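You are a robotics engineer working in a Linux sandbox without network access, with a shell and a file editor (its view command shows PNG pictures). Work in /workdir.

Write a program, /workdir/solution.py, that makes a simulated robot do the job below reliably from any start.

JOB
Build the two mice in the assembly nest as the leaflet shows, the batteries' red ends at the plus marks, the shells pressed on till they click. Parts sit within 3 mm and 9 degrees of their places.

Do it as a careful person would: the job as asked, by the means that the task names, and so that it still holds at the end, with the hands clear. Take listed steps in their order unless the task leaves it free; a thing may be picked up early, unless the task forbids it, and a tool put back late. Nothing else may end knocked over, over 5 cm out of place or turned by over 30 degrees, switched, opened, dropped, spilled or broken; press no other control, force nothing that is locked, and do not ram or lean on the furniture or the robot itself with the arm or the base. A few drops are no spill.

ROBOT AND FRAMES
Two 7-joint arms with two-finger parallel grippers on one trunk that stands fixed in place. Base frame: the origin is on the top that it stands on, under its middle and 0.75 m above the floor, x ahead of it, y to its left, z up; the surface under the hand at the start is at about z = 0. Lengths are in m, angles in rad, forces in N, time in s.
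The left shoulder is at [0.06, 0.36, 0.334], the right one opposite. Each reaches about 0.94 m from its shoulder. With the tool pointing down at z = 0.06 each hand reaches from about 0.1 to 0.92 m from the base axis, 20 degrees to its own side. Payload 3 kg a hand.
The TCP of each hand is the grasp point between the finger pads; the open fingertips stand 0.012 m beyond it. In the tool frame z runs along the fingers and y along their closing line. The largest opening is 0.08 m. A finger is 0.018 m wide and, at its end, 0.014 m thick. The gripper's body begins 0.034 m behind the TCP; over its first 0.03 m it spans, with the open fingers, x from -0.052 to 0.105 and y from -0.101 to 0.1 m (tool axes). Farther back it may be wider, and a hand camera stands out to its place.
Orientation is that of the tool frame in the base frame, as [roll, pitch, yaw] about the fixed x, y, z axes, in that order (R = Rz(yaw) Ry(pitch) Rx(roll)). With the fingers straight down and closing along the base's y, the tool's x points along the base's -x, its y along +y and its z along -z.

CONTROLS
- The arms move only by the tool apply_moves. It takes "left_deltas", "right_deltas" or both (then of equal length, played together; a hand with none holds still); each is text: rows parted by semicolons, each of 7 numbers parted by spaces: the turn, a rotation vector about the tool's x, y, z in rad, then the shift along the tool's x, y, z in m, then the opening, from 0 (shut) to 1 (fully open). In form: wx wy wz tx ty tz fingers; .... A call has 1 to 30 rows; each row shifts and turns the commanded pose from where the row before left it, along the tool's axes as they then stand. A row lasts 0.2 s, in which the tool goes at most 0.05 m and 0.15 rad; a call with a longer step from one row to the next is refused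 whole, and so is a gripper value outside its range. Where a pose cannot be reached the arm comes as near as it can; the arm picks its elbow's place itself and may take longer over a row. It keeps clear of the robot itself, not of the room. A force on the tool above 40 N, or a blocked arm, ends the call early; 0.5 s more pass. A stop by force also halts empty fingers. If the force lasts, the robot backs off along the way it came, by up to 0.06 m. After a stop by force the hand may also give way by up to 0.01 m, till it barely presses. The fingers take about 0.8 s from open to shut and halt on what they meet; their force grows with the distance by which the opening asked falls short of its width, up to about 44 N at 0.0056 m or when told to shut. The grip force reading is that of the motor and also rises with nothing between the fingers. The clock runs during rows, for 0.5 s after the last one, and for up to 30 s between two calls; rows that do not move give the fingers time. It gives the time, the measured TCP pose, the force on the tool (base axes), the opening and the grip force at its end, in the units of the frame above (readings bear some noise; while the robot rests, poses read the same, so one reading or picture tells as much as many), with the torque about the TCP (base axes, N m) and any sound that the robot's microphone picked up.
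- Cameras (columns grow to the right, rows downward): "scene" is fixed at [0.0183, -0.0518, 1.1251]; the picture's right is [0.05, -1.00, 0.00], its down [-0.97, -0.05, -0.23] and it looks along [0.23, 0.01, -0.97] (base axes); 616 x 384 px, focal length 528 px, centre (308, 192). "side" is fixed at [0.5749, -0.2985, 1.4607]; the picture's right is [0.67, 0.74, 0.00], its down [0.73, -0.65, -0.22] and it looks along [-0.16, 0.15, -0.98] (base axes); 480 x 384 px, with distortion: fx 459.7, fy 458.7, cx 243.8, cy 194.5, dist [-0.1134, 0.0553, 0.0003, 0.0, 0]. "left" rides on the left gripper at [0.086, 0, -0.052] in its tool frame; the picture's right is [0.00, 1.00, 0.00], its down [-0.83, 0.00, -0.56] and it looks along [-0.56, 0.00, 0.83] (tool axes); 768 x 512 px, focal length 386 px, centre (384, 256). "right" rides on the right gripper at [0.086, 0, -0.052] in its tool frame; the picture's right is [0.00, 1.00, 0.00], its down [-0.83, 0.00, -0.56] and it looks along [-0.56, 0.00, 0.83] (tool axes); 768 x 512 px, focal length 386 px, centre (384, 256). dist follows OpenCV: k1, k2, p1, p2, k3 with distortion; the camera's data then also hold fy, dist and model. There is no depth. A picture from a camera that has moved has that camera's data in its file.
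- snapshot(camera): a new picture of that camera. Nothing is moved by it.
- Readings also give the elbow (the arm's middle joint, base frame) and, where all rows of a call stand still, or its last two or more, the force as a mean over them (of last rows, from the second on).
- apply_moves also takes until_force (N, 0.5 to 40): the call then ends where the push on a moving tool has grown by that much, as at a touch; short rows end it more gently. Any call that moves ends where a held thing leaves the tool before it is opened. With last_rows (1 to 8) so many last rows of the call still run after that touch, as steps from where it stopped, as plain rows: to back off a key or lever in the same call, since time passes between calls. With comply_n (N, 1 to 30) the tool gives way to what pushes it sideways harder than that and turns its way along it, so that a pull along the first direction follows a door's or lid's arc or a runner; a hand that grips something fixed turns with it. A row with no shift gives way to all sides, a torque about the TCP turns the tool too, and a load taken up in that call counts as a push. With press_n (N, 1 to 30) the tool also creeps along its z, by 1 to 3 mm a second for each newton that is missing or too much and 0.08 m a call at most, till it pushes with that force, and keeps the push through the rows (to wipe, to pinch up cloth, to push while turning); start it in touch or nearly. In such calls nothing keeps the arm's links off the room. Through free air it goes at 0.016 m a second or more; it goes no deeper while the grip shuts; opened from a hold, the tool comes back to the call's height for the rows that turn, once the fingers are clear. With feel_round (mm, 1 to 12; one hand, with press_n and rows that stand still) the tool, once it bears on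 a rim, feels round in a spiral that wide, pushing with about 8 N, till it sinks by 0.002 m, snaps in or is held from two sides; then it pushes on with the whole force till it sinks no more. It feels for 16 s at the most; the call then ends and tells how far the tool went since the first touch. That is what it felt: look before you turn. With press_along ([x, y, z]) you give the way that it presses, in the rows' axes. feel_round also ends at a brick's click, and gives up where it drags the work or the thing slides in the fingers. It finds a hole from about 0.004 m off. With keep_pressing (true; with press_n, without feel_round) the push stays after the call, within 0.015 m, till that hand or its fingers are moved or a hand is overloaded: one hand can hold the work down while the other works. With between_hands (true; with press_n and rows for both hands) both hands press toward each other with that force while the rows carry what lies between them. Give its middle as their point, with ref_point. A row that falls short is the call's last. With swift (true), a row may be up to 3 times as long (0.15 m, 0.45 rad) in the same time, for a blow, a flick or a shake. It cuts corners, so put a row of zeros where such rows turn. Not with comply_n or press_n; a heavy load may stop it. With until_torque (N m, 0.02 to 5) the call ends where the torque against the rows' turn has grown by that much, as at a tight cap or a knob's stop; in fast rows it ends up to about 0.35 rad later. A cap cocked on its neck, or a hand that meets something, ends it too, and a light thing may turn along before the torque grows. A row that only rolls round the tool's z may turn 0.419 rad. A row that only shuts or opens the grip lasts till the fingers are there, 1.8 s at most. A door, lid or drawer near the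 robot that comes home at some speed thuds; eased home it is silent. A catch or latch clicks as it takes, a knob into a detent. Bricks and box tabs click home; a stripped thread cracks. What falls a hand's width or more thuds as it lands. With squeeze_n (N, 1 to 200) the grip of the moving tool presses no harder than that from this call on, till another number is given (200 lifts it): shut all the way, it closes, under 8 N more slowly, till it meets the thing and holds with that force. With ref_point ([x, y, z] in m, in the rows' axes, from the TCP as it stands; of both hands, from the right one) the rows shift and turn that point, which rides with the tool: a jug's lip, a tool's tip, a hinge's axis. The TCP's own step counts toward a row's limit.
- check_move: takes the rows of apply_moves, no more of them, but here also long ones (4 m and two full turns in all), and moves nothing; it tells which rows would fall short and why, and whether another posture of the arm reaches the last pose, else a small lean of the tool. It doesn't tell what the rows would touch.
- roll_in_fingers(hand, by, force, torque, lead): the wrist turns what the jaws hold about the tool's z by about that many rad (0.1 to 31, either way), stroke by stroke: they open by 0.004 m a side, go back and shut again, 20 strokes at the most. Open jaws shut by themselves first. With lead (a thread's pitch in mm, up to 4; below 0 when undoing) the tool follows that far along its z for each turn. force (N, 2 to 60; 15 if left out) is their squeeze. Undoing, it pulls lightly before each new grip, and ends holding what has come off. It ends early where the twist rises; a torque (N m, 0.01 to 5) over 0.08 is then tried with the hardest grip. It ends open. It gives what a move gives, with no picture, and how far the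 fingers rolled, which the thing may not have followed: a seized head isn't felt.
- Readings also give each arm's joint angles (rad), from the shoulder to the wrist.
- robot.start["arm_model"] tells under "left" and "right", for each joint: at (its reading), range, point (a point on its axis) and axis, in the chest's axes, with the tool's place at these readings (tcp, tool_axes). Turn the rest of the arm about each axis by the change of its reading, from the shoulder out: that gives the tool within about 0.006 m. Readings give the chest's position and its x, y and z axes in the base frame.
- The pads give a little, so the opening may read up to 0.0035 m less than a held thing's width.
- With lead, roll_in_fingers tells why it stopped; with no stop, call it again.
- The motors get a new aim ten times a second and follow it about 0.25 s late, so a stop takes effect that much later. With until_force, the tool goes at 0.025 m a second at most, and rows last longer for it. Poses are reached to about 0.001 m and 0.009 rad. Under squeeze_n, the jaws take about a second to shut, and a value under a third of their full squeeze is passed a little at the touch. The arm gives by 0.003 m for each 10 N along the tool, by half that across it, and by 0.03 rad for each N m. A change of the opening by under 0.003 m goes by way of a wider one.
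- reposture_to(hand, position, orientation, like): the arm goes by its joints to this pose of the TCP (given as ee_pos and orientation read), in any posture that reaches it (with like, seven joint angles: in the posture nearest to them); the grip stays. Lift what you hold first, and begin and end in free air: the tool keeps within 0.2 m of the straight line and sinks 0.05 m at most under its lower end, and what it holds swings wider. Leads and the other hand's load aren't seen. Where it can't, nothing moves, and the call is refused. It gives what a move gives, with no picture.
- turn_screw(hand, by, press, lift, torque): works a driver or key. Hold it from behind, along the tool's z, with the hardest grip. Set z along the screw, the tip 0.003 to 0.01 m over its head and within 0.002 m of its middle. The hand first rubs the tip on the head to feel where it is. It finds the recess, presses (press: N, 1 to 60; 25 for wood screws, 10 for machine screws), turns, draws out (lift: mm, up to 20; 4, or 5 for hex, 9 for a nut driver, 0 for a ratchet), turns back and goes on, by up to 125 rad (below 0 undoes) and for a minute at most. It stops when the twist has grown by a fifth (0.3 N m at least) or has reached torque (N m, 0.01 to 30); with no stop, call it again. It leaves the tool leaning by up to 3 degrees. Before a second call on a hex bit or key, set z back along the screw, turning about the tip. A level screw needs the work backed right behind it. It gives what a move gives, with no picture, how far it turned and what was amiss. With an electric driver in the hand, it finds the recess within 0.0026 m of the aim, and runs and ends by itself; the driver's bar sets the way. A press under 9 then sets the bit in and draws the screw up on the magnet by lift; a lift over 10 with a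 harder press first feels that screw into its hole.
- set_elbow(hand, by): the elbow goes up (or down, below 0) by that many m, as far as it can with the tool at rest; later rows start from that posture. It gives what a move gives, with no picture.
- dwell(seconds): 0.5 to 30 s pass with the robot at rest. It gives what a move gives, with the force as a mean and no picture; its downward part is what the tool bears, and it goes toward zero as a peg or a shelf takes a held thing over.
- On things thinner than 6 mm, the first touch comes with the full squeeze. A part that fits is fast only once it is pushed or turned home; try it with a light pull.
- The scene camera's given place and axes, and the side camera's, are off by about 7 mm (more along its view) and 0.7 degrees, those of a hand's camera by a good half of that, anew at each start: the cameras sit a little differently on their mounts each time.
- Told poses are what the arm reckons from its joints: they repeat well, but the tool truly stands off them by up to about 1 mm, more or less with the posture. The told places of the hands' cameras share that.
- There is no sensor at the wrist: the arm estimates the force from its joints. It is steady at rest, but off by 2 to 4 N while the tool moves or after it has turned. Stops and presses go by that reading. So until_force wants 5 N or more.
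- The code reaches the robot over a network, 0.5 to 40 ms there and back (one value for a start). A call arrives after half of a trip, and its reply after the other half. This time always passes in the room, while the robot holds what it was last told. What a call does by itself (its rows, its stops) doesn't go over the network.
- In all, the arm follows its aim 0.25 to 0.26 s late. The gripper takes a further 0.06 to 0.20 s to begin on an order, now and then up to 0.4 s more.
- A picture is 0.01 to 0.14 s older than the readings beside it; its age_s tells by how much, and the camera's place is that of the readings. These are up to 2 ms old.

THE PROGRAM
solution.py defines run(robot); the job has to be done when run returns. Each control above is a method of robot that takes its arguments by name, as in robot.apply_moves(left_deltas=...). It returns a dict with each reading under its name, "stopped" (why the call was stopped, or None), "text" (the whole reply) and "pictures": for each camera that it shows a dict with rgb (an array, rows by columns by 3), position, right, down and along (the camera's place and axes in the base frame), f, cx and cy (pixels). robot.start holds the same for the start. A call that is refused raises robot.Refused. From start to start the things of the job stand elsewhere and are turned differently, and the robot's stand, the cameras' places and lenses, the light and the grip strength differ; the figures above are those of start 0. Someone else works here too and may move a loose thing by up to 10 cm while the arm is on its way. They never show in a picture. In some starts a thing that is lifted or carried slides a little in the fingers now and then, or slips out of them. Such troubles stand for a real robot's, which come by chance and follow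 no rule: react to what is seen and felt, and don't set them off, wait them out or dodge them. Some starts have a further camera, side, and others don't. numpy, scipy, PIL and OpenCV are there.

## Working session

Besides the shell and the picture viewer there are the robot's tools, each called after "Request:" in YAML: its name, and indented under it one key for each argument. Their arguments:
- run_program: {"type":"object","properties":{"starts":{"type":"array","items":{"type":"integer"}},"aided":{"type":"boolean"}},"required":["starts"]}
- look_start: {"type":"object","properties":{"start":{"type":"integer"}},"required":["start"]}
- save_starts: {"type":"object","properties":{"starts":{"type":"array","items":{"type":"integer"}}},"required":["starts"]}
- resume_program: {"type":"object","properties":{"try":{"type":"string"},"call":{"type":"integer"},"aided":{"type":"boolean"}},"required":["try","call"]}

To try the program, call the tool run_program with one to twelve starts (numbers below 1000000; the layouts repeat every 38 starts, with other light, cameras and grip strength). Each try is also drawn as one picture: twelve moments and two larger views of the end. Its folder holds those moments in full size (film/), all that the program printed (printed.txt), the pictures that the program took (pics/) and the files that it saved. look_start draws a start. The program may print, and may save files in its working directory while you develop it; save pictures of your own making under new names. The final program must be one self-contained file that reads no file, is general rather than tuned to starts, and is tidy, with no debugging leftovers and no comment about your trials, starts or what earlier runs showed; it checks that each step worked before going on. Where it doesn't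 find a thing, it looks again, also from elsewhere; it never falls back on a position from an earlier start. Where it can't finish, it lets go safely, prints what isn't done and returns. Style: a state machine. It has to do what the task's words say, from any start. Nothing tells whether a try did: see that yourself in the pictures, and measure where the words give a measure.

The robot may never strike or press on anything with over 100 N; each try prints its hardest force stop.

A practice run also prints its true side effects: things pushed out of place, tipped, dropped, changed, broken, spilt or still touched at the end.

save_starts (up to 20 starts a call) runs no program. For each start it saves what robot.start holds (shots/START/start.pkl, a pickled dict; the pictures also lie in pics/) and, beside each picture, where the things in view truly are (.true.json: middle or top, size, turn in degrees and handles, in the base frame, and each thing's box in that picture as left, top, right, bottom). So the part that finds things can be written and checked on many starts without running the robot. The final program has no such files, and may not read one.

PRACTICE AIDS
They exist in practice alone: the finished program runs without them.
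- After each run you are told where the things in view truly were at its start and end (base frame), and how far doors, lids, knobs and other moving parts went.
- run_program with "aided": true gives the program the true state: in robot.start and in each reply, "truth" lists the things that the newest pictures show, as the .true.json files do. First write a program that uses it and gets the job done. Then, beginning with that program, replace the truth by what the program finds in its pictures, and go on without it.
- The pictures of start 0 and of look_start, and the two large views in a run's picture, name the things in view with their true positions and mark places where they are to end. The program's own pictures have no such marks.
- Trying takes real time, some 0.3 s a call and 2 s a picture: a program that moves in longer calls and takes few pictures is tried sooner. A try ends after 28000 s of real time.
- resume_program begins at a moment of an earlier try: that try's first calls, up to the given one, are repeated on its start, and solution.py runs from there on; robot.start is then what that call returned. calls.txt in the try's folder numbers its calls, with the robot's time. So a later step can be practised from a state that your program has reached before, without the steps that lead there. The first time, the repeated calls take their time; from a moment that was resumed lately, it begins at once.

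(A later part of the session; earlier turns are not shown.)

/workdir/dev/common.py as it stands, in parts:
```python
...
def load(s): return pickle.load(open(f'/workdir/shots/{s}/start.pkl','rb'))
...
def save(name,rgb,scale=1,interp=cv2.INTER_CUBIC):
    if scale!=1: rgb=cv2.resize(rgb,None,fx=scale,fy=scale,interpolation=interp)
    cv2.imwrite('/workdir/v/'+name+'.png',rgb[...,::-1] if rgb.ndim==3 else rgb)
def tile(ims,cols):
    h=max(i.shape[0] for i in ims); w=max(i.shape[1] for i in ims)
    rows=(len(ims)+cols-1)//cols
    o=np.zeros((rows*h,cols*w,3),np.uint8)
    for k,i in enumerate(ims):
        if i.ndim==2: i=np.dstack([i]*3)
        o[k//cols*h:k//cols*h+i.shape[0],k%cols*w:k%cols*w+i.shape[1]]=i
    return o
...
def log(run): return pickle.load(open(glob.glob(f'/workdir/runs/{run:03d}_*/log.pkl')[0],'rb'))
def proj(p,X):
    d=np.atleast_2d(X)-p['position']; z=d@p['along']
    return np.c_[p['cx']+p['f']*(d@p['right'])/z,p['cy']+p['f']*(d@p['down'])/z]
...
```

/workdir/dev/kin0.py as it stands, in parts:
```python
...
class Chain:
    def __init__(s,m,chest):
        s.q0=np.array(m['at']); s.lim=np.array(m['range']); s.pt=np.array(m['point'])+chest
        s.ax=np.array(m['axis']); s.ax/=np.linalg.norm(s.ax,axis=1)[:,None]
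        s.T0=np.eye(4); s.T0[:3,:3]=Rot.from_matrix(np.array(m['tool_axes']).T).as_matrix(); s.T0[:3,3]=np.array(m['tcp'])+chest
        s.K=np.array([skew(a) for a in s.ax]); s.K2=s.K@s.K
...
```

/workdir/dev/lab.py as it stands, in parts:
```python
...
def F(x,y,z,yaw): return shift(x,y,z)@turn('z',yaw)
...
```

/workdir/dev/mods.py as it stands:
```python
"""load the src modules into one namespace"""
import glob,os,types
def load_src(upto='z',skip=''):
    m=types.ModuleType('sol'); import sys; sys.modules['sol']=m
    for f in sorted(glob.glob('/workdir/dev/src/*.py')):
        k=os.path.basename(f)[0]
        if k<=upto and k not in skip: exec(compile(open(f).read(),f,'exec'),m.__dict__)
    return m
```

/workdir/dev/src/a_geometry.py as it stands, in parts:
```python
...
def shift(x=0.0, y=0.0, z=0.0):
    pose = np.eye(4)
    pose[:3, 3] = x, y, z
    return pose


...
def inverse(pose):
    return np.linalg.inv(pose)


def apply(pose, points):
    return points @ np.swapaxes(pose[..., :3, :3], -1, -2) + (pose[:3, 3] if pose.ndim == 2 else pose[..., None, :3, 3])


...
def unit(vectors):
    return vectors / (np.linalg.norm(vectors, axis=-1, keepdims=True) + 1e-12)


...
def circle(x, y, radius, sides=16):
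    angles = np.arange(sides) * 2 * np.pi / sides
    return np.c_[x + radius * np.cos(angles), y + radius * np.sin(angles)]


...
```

View /workdir/v/a.png

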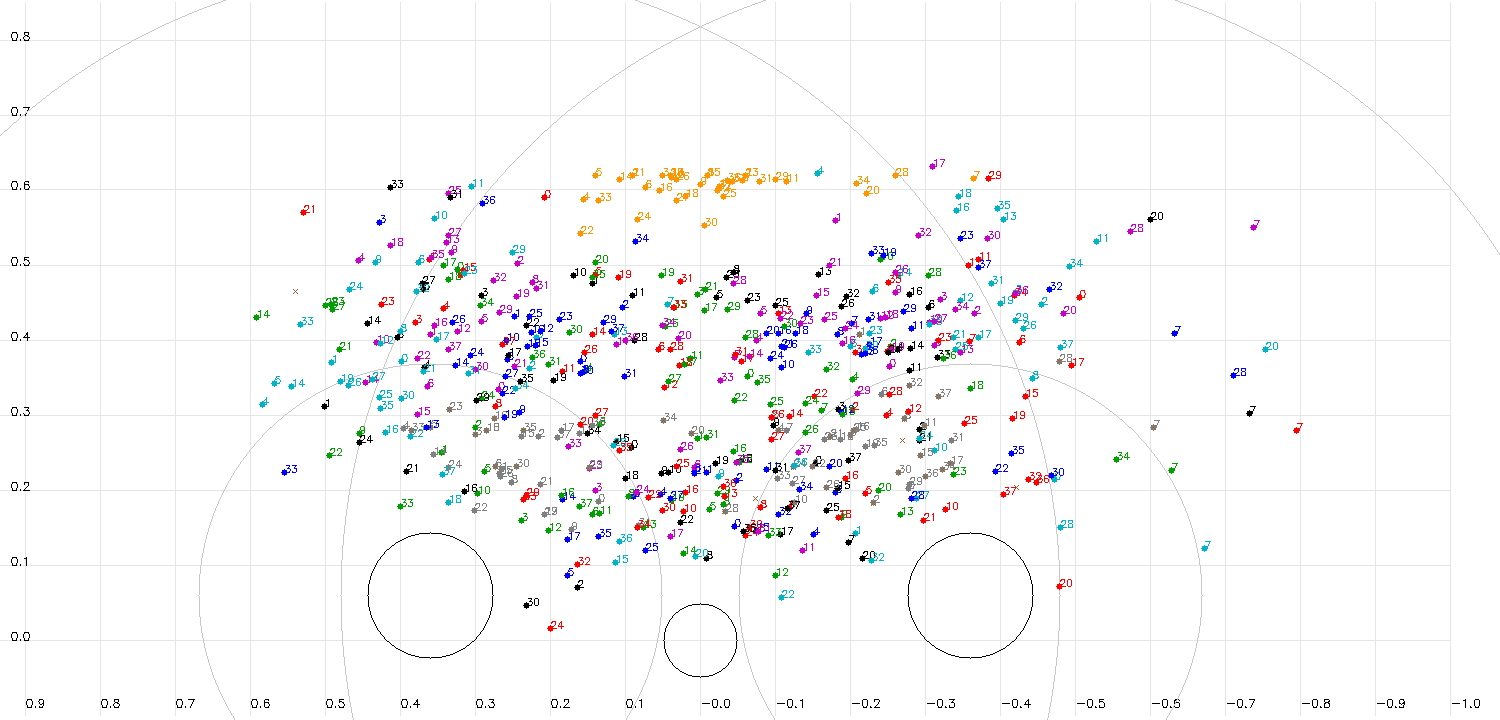

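```bash
cd /workdir/dev; cat > src/d_arm.py <<'E'
# ---------------------------------------------------------------- arms

DOWN = np.diag([-1.0, 1.0, -1.0, 1.0])      # the tool pointing down, its camera toward -x
TIP = 11.8 * MM                             # how far the fingertips stand beyond the TCP
OPEN = 0.08
SWIVELS = np.array([0] + [side * angle for angle in (0.1, 0.25, 0.45, 0.7, 0.95, 1.2, 1.5, 1.8, 2.1) for side in (-1, 1)])

HAND_BALLS = np.array(  # x, y, z, radius in the tool's frame
    [(0, y, z, 0.028) for y in (-0.078, -0.04, 0, 0.04, 0.078) for z in (-0.058, -0.088)]
    + [(0.092, 0, -0.058, 0.025), (0.055, 0, -0.082, 0.016), (-0.03, 0, -0.066, 0.026)]
    + [(x, y, -0.125, 0.035) for x, y in ((0, -0.07), (0, 0.07), (0.045, -0.045), (0.045, 0.045))]
    + [(0, 0, z, 0.05) for z in (-0.135, -0.19, -0.245)])


def dot(a, b):
    return (a * b).sum(-1)


def angle_about(axis, start, end):
    """The turn about an axis that brings one vector toward another."""
    return np.arctan2(np.cross(start, end) @ axis, dot(start, end) - (start @ axis) * (end @ axis))


def two_turns(outer, inner, start, end, branch):
    """The turns about two square axes that bring one vector onto another (NaN if none do)."""
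    along_outer, along_inner = (end @ outer)[..., None], (start @ inner)[..., None]
    rest = dot(start, start)[..., None] - along_outer ** 2 - along_inner ** 2
    rest = np.sqrt(np.where(rest > -1e-3, np.abs(rest), np.nan))
    between = along_outer * outer + along_inner * inner + branch * rest * np.cross(outer, inner)
    return angle_about(outer, between, end), angle_about(inner, start, between)


class Arm:
    """One arm's kinematics, its shape as balls, and what was last read of it."""

    def __init__(self, name, model, chest):
        self.name = name
        self.zero, self.limits = np.array(model["at"]), np.array(model["range"])
        self.anchors = apply(chest, np.array(model["point"]))
        self.axes = unit(np.array(model["axis"]) @ chest[:3, :3].T)
        self.cross = np.cross(np.eye(3), self.axes[:, None])
        tool = shift(*model["tcp"])
        tool[:3, :3] = Rotation.from_matrix(np.transpose(model["tool_axes"])).as_matrix()
        self.tool_at_zero = chest @ tool
        self.shoulder = self.anchors[0]
        self._shape()
        self.pose = self.aim = self.joints = self.width = self.force = None
        self.opening = OPEN
        self.mount = self.tint = None

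    def _shape(self):
        shoulder, _, upper, elbow, wrist = self.anchors[:5]
        fore = wrist - self.axes[4] * (self.axes[4] @ (wrist - elbow))
        balls = [(0, shoulder * (1, 1, share), radius) for share, radius in ((0.1, 0.08), (0.35, 0.065), (0.6, 0.07))]
        balls += [(1, shoulder + side * self.axes[1], 0.065) for side in (-0.062, 0, 0.062)]
        balls += [(1, shoulder + share * (upper - shoulder), 0.068) for share in (0.35, 0.6, 0.8)]
        balls += [(3, elbow + side * self.axes[3], 0.065) for side in (-0.05, 0.05)]
        balls += [(3, fore + share * (wrist - fore), 0.064) for share in (0.1, 0.35)]
        balls += [(4, fore + share * (wrist - fore) + side * self.axes[5], radius) for share, side, radius in (
            (0.55, -0.045, 0.052), (0.78, -0.08, 0.045), (1, -0.07, 0.055), (1, 0, 0.056))]
        balls += [(6, apply(self.tool_at_zero, ball[:3]), ball[3]) for ball in HAND_BALLS]
        self.ball_links, self.ball_centres, self.radii = map(np.array, zip(*balls))

    def spin(self, joint, change):
        """The motion that a change of one joint's angle gives to the rest of the arm."""
        change, cross = change[..., None, None], self.cross[joint]
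        motion = np.zeros(change.shape[:-2] + (4, 4)) + np.eye(4)
        motion[..., :3, :3] += np.sin(change) * cross + (1 - np.cos(change)) * (cross @ cross)
        motion[..., :3, 3] = self.anchors[joint] - motion[..., :3, :3] @ self.anchors[joint]
        return motion

    def links(self, joints):
        spins = (self.spin(joint, change) for joint, change in enumerate(np.moveaxis(joints - self.zero, -1, 0)))
        return np.stack(list(itertools.accumulate(spins, np.matmul)), axis=-3)

    def tool(self, joints):
        return self.links(joints)[..., 6, :, :] @ self.tool_at_zero

    def balls(self, joints):
        links = self.links(joints)[..., self.ball_links, :, :]
        return (links[..., :3, :3] @ self.ball_centres[..., None])[..., 0] + links[..., :3, 3]

    def spare(self, joints):
        """How far each joint is from its nearer limit."""
        return np.minimum(joints - self.limits[:, 0], self.limits[:, 1] - joints)

    def postures(self, poses):
        """Joint angles that reach each pose, one set for each swivel and fold of the wrist, and their strain.

        The strain is infinite where the angles don't exist or come too near a limit.
        """
        shoulder, elbow, wrist = self.anchors[[0, 3, 4]]
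        whole = (poses @ inverse(self.tool_at_zero))[..., None, :, :]
        toward = (shoulder - whole[..., :3, 3])[..., None, :] @ whole[..., :3, :3] - self.anchors[6]
        roll = np.tile(SWIVELS, 2) - angle_about(self.axes[6], wrist - self.anchors[6], toward[..., 0, :])
        whole = whole @ self.spin(6, -roll)
        seen = ((shoulder - whole[..., :3, 3])[..., None, :] @ whole[..., :3, :3])[..., 0, :] - wrist
        upper, lower = shoulder - elbow, wrist - elbow
        cosine = (upper @ upper + lower @ lower - dot(seen, seen)) / 2 / np.linalg.norm(upper) / np.linalg.norm(lower)
        folded = angle_about(self.axes[3], lower, upper)
        bend = folded - np.sign(folded) * np.arccos(np.where(np.abs(cosine) < 1, cosine, np.nan))
        unbent = self.spin(3, -bend)
        unbent = unbent[..., :3, :3] @ shoulder + unbent[..., :3, 3] - wrist
        twist, nod = two_turns(*self.axes[4:6], unit(seen), unit(unbent), np.repeat([1, -1], len(SWIVELS))[:, None])
        rest = (whole @ self.spin(5, -nod) @ self.spin(4, -twist) @ self.spin(3, -bend))[..., :3, :3]
        options, middle = [], self.limits.mean(1)
        for branch in (1, -1):
            pan, tilt = two_turns(*self.axes[:2], self.axes[2], rest @ self.axes[2], branch)
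            left_over = (self.spin(1, -tilt) @ self.spin(0, -pan))[..., :3, :3] @ rest
            swing = angle_about(self.axes[2], self.axes[3], left_over @ self.axes[3])
            joints = self.zero + np.stack([pan, tilt, swing, bend, twist, nod, roll], axis=-1)
            options.append((joints - middle + np.pi) % (2 * np.pi) - np.pi + middle)
        joints = np.array(options)
        spare = self.spare(joints)
        strain = (0.25 * np.abs(joints[..., 2]) + 0.6 * np.abs(joints[..., 4]) + 0.5 * np.abs(np.tile(SWIVELS, 2))
                  + 6 * np.maximum(0.2 - spare, 0).sum(-1) + 2 * np.maximum(1.0 - joints[..., 3], 0))
        strain = np.where(spare.min(-1) > 0.06, strain, np.inf)
        return np.where((strain[0] <= strain[1])[..., None], *joints), strain.min(0)
E
cat > /tmp/a.py <<'E'
import sys,time; sys.path.insert(0,'/workdir/dev')
from lab import *
from common import *
ims=[]
for s in (0,5):
    st=load(s); rig=Rig(type('R',(),{'start':st}))
    for a in rig.arms:
        t=time.time(); q,c=a.postures(a.pose); k=np.argsort(c); print(time.time()-t,np.isfinite(c).sum(),q[k[0]],a.joints,c[k[:5]], max(gap(T,a.pose)[0] for T in a.tool(q[np.isfinite(c)])))
    if s==0:
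      for r in (.12,.15,.18,.22,.26,.3,.34,.6,.8,.85):
        a=rig.arms[0]; P=np.array([F(.06+r,.36,z,0)@DOWN for z in (.013,.05,.09)]); q,c=a.postures(P); c=c.max(0); k=c.argmin(); print(r,c[k].round(2),np.tile(SWIVELS,2)[k],q[0,k])
L=log(6); rig=Rig(type('R',(),{'start':load(0)})); a=rig.arms[0]
for p in [p for p in L if p['tag'] in('hand','arm')]:
    q,c=a.postures(p['allT']['left']); q=q[0] if c[0]<c[19] else q[19]; B=a.balls(q); im=p['rgb'].copy()
    for b,r in zip(B,a.radii):
        d=(b-p['position'])@p['along']; cv2.circle(im,tuple(proj(p,b)[0].astype(int)),int(p['f']*r/d),(255,0,0),1,cv2.LINE_AA)
    ims.append(im[::-1,::-1])
st=load(0); p=st['pictures']['side']; im=cv2.resize(p['rgb'],None,fx=1.33,fy=1.33)
for a in rig.arms:
    for b,r in zip(a.balls(a.joints),a.radii):
        d=(b-p['position'])@p['along']; cv2.circle(im,tuple((proj(p,b)[0]*1.33).astype(int)),int(p['f']*r/d*1.33),(255,0,0),1,cv2.LINE_AA)
save('a',tile(ims+[im],2))
E
python /tmp/a.py
```

```text
0.0015473365783691406 9 [0.22 0.08 0.   2.18 0.   0.88 0.22] [ 0.14  0.08  0.08  2.18 -0.01  0.88  0.23] [0.   0.37 0.37 0.67 0.67] 3.1953459773929124e-05
0.0013663768768310547 9 [ 0.09 -0.24  0.    2.34  0.    1.04  0.09] [ 0.01 -0.24  0.07  2.34  0.02  1.04  0.07] [0.   0.23 0.23 0.53 0.53] 2.102895510196361e-05
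0.12 inf 0.0 [ 3.14 -0.59 -3.14  3.33  0.   -0.78 -0.  ]
0.15 inf 0.0 [ 3.14 -0.45 -3.14  3.3   0.   -0.6  -0.  ]
0.18 3.53 -2.1 [ 0.5   0.32 -0.16  2.88  2.45  0.08 -2.1 ]
0.22 2.79 -2.1 [ 0.23  0.35  0.05  2.77  2.37 -0.02 -2.1 ]
0.26 3.2 -2.1 [-0.03  0.4   0.25  2.66  2.3  -0.13 -2.1 ]
0.3 2.0 0.7 [ 0.    0.33 -0.22  2.88 -0.91 -0.09  0.7 ]
0.34 0.43 0.0 [-0.    0.33  0.    2.84  0.   -0.03 -0.  ]
0.6 0.0 0.0 [ 0.    0.69 -0.    1.98  0.    0.47 -0.  ]
0.8 inf 0.0 [nan nan nan nan nan nan -0.]
0.85 inf 0.0 [nan nan nan nan nan nan -0.]
0.001369476318359375 11 [ 0.1  -0.34 -0.    2.45  0.    1.03  0.1 ] [ 0.07 -0.34  0.03  2.45  0.01  1.03  0.09] [0.   0.2  0.2  0.48 0.48] 4.237696034480596e-05
0.001425027847290039 9 [ 0.32  0.22 -0.    1.85 -0.    1.07  0.32] [ 0.24  0.22  0.08  1.85 -0.02  1.07  0.33] [0.   0.28 0.28 0.61 0.61] 1.803424489262934e-05
```

View /workdir/v/a.png

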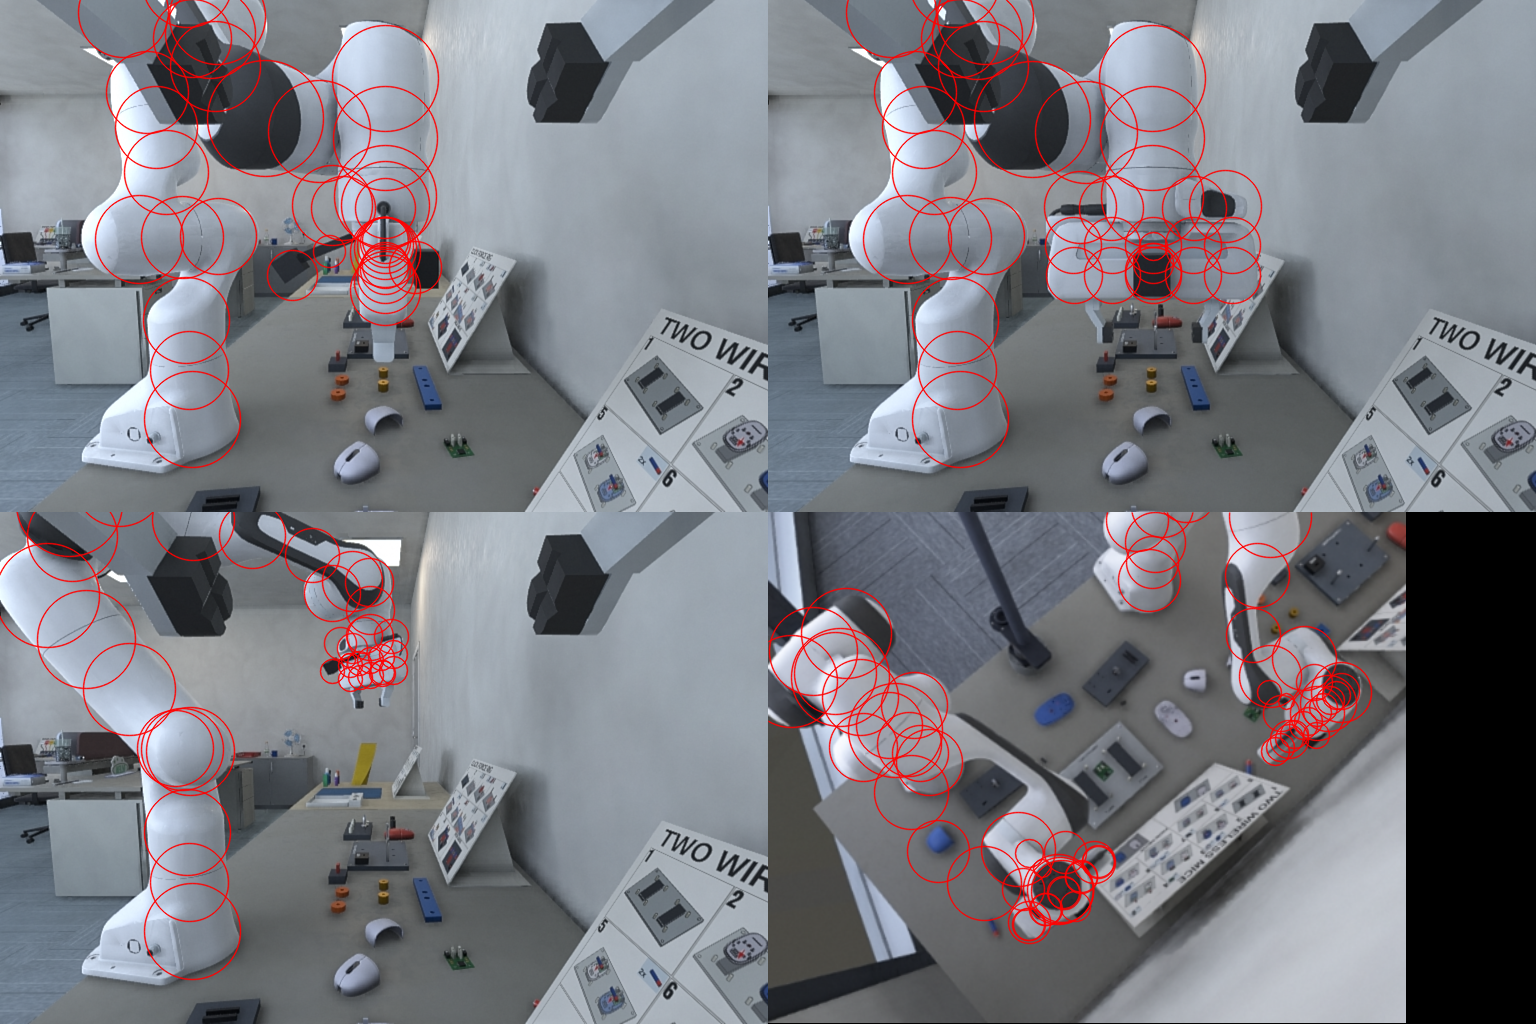

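```bash
cd /workdir; wc -l dev/src/*.py dev/*.py; ls runs
```

```text
  150 dev/src/a_geometry.py
  115 dev/src/b_models.py
  190 dev/src/c_vision.py
  118 dev/src/d_arm.py
   85 dev/src/e_rig.py
   32 dev/common.py
   45 dev/ex.py
   33 dev/he.py
   30 dev/kin0.py
   81 dev/lab.py
   53 dev/m1.py
   22 dev/m2.py
   64 dev/m3.py
   24 dev/m4.py
   25 dev/m5.py
    8 dev/mods.py
   20 dev/ortho.py
   64 dev/shapefit.py
 1159 total
003_start0
004_start0
005_start14
005_start33
005_start7
006_start0
007_start0
008_start0
009_start0
010_start0
011_start0
012_start0
013_start0
```

```bash
cd /workdir; cat dev/src/a_geometry.py dev/src/b_models.py
```

```text
import functools
import itertools
from dataclasses import dataclass, field

import cv2
import numpy as np
from scipy import ndimage
from scipy.spatial.transform import Rotation

MM = 1e-3
DEG = np.pi / 180


# ---------------------------------------------------------------- poses (4 x 4 matrices)

def shift(x=0.0, y=0.0, z=0.0):
    pose = np.eye(4)
    pose[:3, 3] = x, y, z
    return pose


def turn(axis, degrees):
    pose = np.eye(4)
    pose[:3, :3] = Rotation.from_euler(axis, degrees, degrees=True).as_matrix()
    return pose


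def pose_of(step):
    """The pose for a shift and a rotation vector (six numbers)."""
    pose = shift(*step[:3])
    pose[:3, :3] = Rotation.from_rotvec(step[3:]).as_matrix()
    return pose


def step_of(pose):
    return np.r_[pose[:3, 3], Rotation.from_matrix(pose[:3, :3]).as_rotvec()]


def inverse(pose):
    return np.linalg.inv(pose)


def apply(pose, points):
    return points @ np.swapaxes(pose[..., :3, :3], -1, -2) + (pose[:3, 3] if pose.ndim == 2 else pose[..., None, :3, 3])


def gap(a, b):
    """Distance and angle between two poses."""
    step = step_of(inverse(a) @ b)
    return np.linalg.norm(step[:3]), np.linalg.norm(step[3:])


def heading(pose):
    return np.arctan2(pose[1, 0], pose[0, 0]) / DEG


def lean(pose):
    return np.arccos(np.clip(pose[2, 2], -1, 1))


def unit(vectors):
    return vectors / (np.linalg.norm(vectors, axis=-1, keepdims=True) + 1e-12)


# ---------------------------------------------------------------- meshes (drawn in mm)

PAINTS = {  # colours in proportion to the table's
    "table": (1.0, 1.0, 1.0), "white": (1.55, 1.56, 1.72), "blue": (0.58, 0.92, 1.62),
    "green": (0.32, 0.66, 0.45), "red": (1.6, 0.5, 0.44), "lens": (0.68, 0.3, 0.3),
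    "black": (0.42, 0.44, 0.49), "hole": (0.3, 0.31, 0.35), "cream": (1.6, 1.6, 1.55),
    "gold": (1.2, 1.05, 0.72), "steel": (1.0, 1.0, 1.02), "plate": (1.2, 1.25, 1.34),
    "slate": (0.58, 0.62, 0.72), "tyre": (1.15, 1.17, 1.27), "cell": (0.41, 0.68, 1.44),
    "rubber": (0.7, 0.72, 0.78), "finger": (2.2, 2.3, 2.5), "paper": (1.9, 1.9, 1.85),
}
PAINT_NAMES = list(PAINTS)
PAINT_COLOURS = np.array(list(PAINTS.values()))


def loft(rings, paint, closed=True):
    """A skin over rings of equal length, which run anticlockwise about the way the skin grows.

    Closed rings get two caps. A list of paints names one for each band; the caps take the outer two.
    """
    rings = np.array(rings, float)
    count, size = rings.shape[:2]
    paints = [paint] * (count - 1) if isinstance(paint, str) else paint
    faces, colours = [], []
    for band in range(count - 1):
        for i in range(size if closed else size - 1):
            a, b = band * size + i, band * size + (i + 1) % size
            faces += [(a, b, b + size), (a, b + size, a + size)]
            colours += [paints[band]] * 2
    if closed:
        last = (count - 1) * size
        for i in range(1, size - 1):
            faces += [(0, i + 1, i), (last, last + i, last + i + 1)]
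            colours += [paints[0], paints[-1]]
    return [(rings.reshape(-1, 3), np.array(faces), colours)]


def level(outline, z):
    return np.c_[outline, np.full(len(outline), z)]


def oblong(x, y, length, width):
    return np.array([(-1, -1), (1, -1), (1, 1), (-1, 1)]) * (length / 2, width / 2) + (x, y)


def circle(x, y, radius, sides=16):
    angles = np.arange(sides) * 2 * np.pi / sides
    return np.c_[x + radius * np.cos(angles), y + radius * np.sin(angles)]


def prism(outline, bottom, top, paint):
    return loft([level(outline, bottom), level(outline, top)], paint)


def box(x, y, length, width, bottom, top, paint):
    return prism(oblong(x, y, length, width), bottom, top, paint)


def lathe(x, y, profile, paint, sides=16):
    """A body of revolution about an upright axis, from (radius, height) pairs."""
    return loft([level(circle(x, y, radius, sides), z) for radius, z in profile], paint)


def moved(solids, pose):
    return [(apply(pose, points), faces, paints) for points, faces, paints in solids]


class Mesh:
    """Painted triangles (in m) and the edges between them."""

    def __init__(self, solids):
        starts = np.cumsum([0] + [len(points) for points, _, _ in solids])
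        self.points = np.vstack([points for points, _, _ in solids]) * MM
        self.faces = np.vstack([faces + start for (_, faces, _), start in zip(solids, starts)])
        self.paint = np.array([PAINT_NAMES.index(name) for _, _, paints in solids for name in paints])
        a, b, c = self.points[self.faces.T]
        self.normals = unit(np.cross(b - a, c - a) * 1e6)
        sides = np.sort(self.faces[:, [0, 1, 1, 2, 2, 0]].reshape(-1, 2), axis=1)
        self.edges, first, which = np.unique(sides, axis=0, return_index=True, return_inverse=True)
        second = first.copy()
        second[which.ravel()] = np.arange(len(sides))
        self.flanks = one, other = np.array([first, second]) // 3
        bend = (self.normals[one] * self.normals[other]).sum(1)
        self.crease = (one == other) | (self.paint[one] != self.paint[other]) | (bend < 0.8)
        self.low, self.high = self.points.min(0), self.points.max(0)
        self.centre = (self.low + self.high) / 2
        self.radius = np.linalg.norm(self.high - self.low) / 2
# ---------------------------------------------------------------- the things of the job
# Each is drawn standing on z = 0 (round ones about their middle), with x toward the mouse's wheel end.

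LENGTH, BREADTH, TAPER = 53.15, 28.65, 0.041    # the half sizes of a mouse's outline, and how it narrows


def mouse_outline(inset):
    angles = (np.arange(48) + 0.5) * np.pi / 24
    ring = np.c_[np.cos(angles), np.sin(angles)]
    ring /= (np.abs(ring) ** 3).sum(1, keepdims=True) ** (1 / 3)
    return ring * (LENGTH - inset, BREADTH - inset) * np.c_[np.ones(48), 1 - TAPER * ring[:, 0]]


def fork(x, y, bottom, notch, paint):
    solids = box(x, y, 10, 3.4, bottom, notch, paint)
    for side in (-1, 1):
        solids += loft([level(oblong(x + side * (10 - wide) / 2, y, wide, 3.4), notch + up)
                        for wide, up in ((3.25, 0), (3.25, 2), (1.5, 4))], paint)
    return solids


def base_mesh(paint):
    solids = loft([level(mouse_outline(inset), z) for inset, z in ((1.4, 0), (0, 5.7), (0.1, 6), (3, 6), (3, 8))], paint)
    solids += loft([level(oblong(-35, 0, *size), z) for size, z in (
        ((10.9, 18.4), 8), ((10.9, 18.4), 15), ((5.15, 12.65), 15), ((5.15, 12.65), 8.1))], [paint, paint, "hole"])
    solids += box(31.4, 0, 2.9, 23.8, 8, 10.3, paint) + lathe(8, 0, [(4, 8), (4, 9.15)], "lens")
    solids += box(-14, 9.05, 2.1, 4.8, 8, 8.1, "hole")
    for side in (-1, 1):
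        solids += lathe(6, side * 11.5, [(3.5, 8), (3.5, 10.5), (1.6, 10.5), (1.6, 13.9), (0.6, 16)], paint, 10)
        solids += box(-16, side * 23.85, 6, 0.6, 8, 16.2, paint)
        for end in (-1, 1):
            solids += loft([level(oblong(-16 + end * (7.1 + cut), side * 16.5, 2.9 - 2 * cut, 3), z)
                            for cut, z in ((0, 8), (0, 12.4), (0.85, 14.4))], paint)
    return Mesh(solids)


def board_mesh():
    solids = box(0, 0, 40.8, 35.7, 0, 1.4, "green") + box(-12, 0, 10.8, 9.9, 1.4, 4.2, "black")
    for side in (-1, 1):
        solids += box(12.9, side * 14.45, 12.5, 5.6, 1.4, 7.6, "black")
        solids += box(15.2, side * 14.45, 1.6, 2.9, 7.6, 8.8, "cream")
        solids += fork(7.95, side * 5.6, 1.4, 13, "cream")
        for pad in range(3):
            solids += box(-5.75 + 4 * pad, side * 12.6, 1.65, 3.3, 1.4, 2.2, "gold")
    return Mesh(solids)


def wheel_mesh():
    solids = lathe(0, 0, [(9, -3.4), (10.7, -2.3), (10.7, 2.3), (9, 3.4)], "tyre", 24)
    for ends in ((-8.55, -3.4), (3.4, 8.55)):
        solids += lathe(0, 0, [(1.6, z) for z in ends], "cream", 10)
    return Mesh(moved(solids, turn("x", 90)))


def battery_mesh():
    """Its red end points along -y."""
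    profile = [(4.4, -21.5), (4.95, -20.9), (4.95, 9.4), (4.95, 20.6), (4.4, 21.2), (1.8, 21.2), (1.8, 22.2)]
    return Mesh(moved(lathe(0, 0, profile, ["plate", "cell", "red", "plate", "plate", "plate"], 20), turn("x", 90)))


def receiver_mesh():
    def ring(inset, z):
        x, y = 3.76 - inset, 7.8 - inset
        half = np.array([(x, 0.7 - y), (x, y - 0.7), (x - 0.7, y), (0.7 - x, y)])
        return level(np.vstack([half, -half]), z)
    cap = loft([ring(0.5, 11.4), ring(0, 12), ring(0, 17.6), ring(0.5, 18.2)], "black")
    return Mesh(cap + box(0, 0, 4.4, 11.9, 0, 11.4, "steel"))


def shell_mesh(paint, end):
    """The button shell (end 1) or the battery cover (end -1), drawn about the middle of the whole mouse."""
    def height(x, y):
        u = x / LENGTH
        out = (abs(u) ** 3 + np.abs(y / BREADTH / (1 - TAPER * u)) ** 3) ** (1 / 3)
        return 7 + (23.4 - 2.35 * u - 4.9 * u * u) * np.maximum(1 - out ** 2.29, 0) ** 0.369

    def section(x, scale=1.0):
        half = np.array([1, 1, 0.993, 0.972, 0.935, 0.88, 0.8, 0.69, 0.55, 0.38, 0.2])
        y = end * np.r_[half, 0, -half[::-1]] * BREADTH * (1 - TAPER * x / LENGTH) * (1 - abs(x / LENGTH) ** 3) ** (1 / 3)
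        z = np.r_[0, 7, height(x, y[2:-2]), 7, 0]
        return np.c_[np.full(len(y), x), y * scale, z * scale]

    cut = 1.7 if end > 0 else 0.5
    places = cut + (end * LENGTH - cut) * np.array([0, .15, .3, .43, .55, .66, .75, .83, .89, .935, .968, .988, .998, .99999])
    rings = [section(x, 0.95) for x in places[8::-2]] + [section(x) for x in places]
    solids = loft(rings, ["hole"] * 4 + [paint] * 14, closed=False)
    if end > 0:
        slot = [(x, np.array([y, 0, -y])) for x, y in zip((16.1, 18.2, 25, 31.5, 38.3, 40.4), (0.75, *[4.47] * 4, 0.75))]
        solids += loft([np.c_[np.full(3, x), y, height(x, y) + 0.15] for x, y in slot], "hole", closed=False)
    return Mesh(solids)


def nest_mesh():
    solids = loft([level(oblong(0, 0, 159.8 - cut, 229.6 - cut), z) for cut, z in ((0, 0), (0, 7), (2, 8))], "plate")
    for y in (-55, 55):
        solids += box(0, y, 91.8, 31.7, 8, 19.6, "black")
        for x, out in itertools.product((45.8, -45.6), (-1, 1)):
            solids += lathe(x, y + out * (25 if x > 0 else 26.5), [(3.9, 8), (3.9, 24.6), (1.8, 27.8)], "cream", 10)
    return Mesh(solids)


def holder_mesh():
    return Mesh(box(0, 0, 80, 170, 0, 11.8, "slate") + fork(0, 5.3, 11.8, 24.1, "hole") + fork(0, -5.3, 11.8, 24.1, "hole"))


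@functools.lru_cache(maxsize=64)
def fingers_mesh(opening):
    """Both fingers in the tool's frame, for an opening in mm."""
    edge = np.array([(8.7, -5.7), (8.6, 8.5), (7.4, 10.4), (5, 11.8)])
    edge = np.vstack([edge * (-1, 1), edge[::-1]])
    finger = loft([np.c_[edge[:, 0], np.full(8, y), edge[:, 1]] for y in (0, 9.25, 14.15)], ["rubber", "finger"])
    finger += loft([level(oblong(0, y, wide, 7.7), z)
                    for y, wide, z in ((21, 20.5, -45), (21, 20.5, -22.6), (11.85, 16.6, -5.7))], "finger")
    finger = moved(finger, shift(y=opening / 2))
    return Mesh(finger + moved(finger, turn("z", 180)))
```

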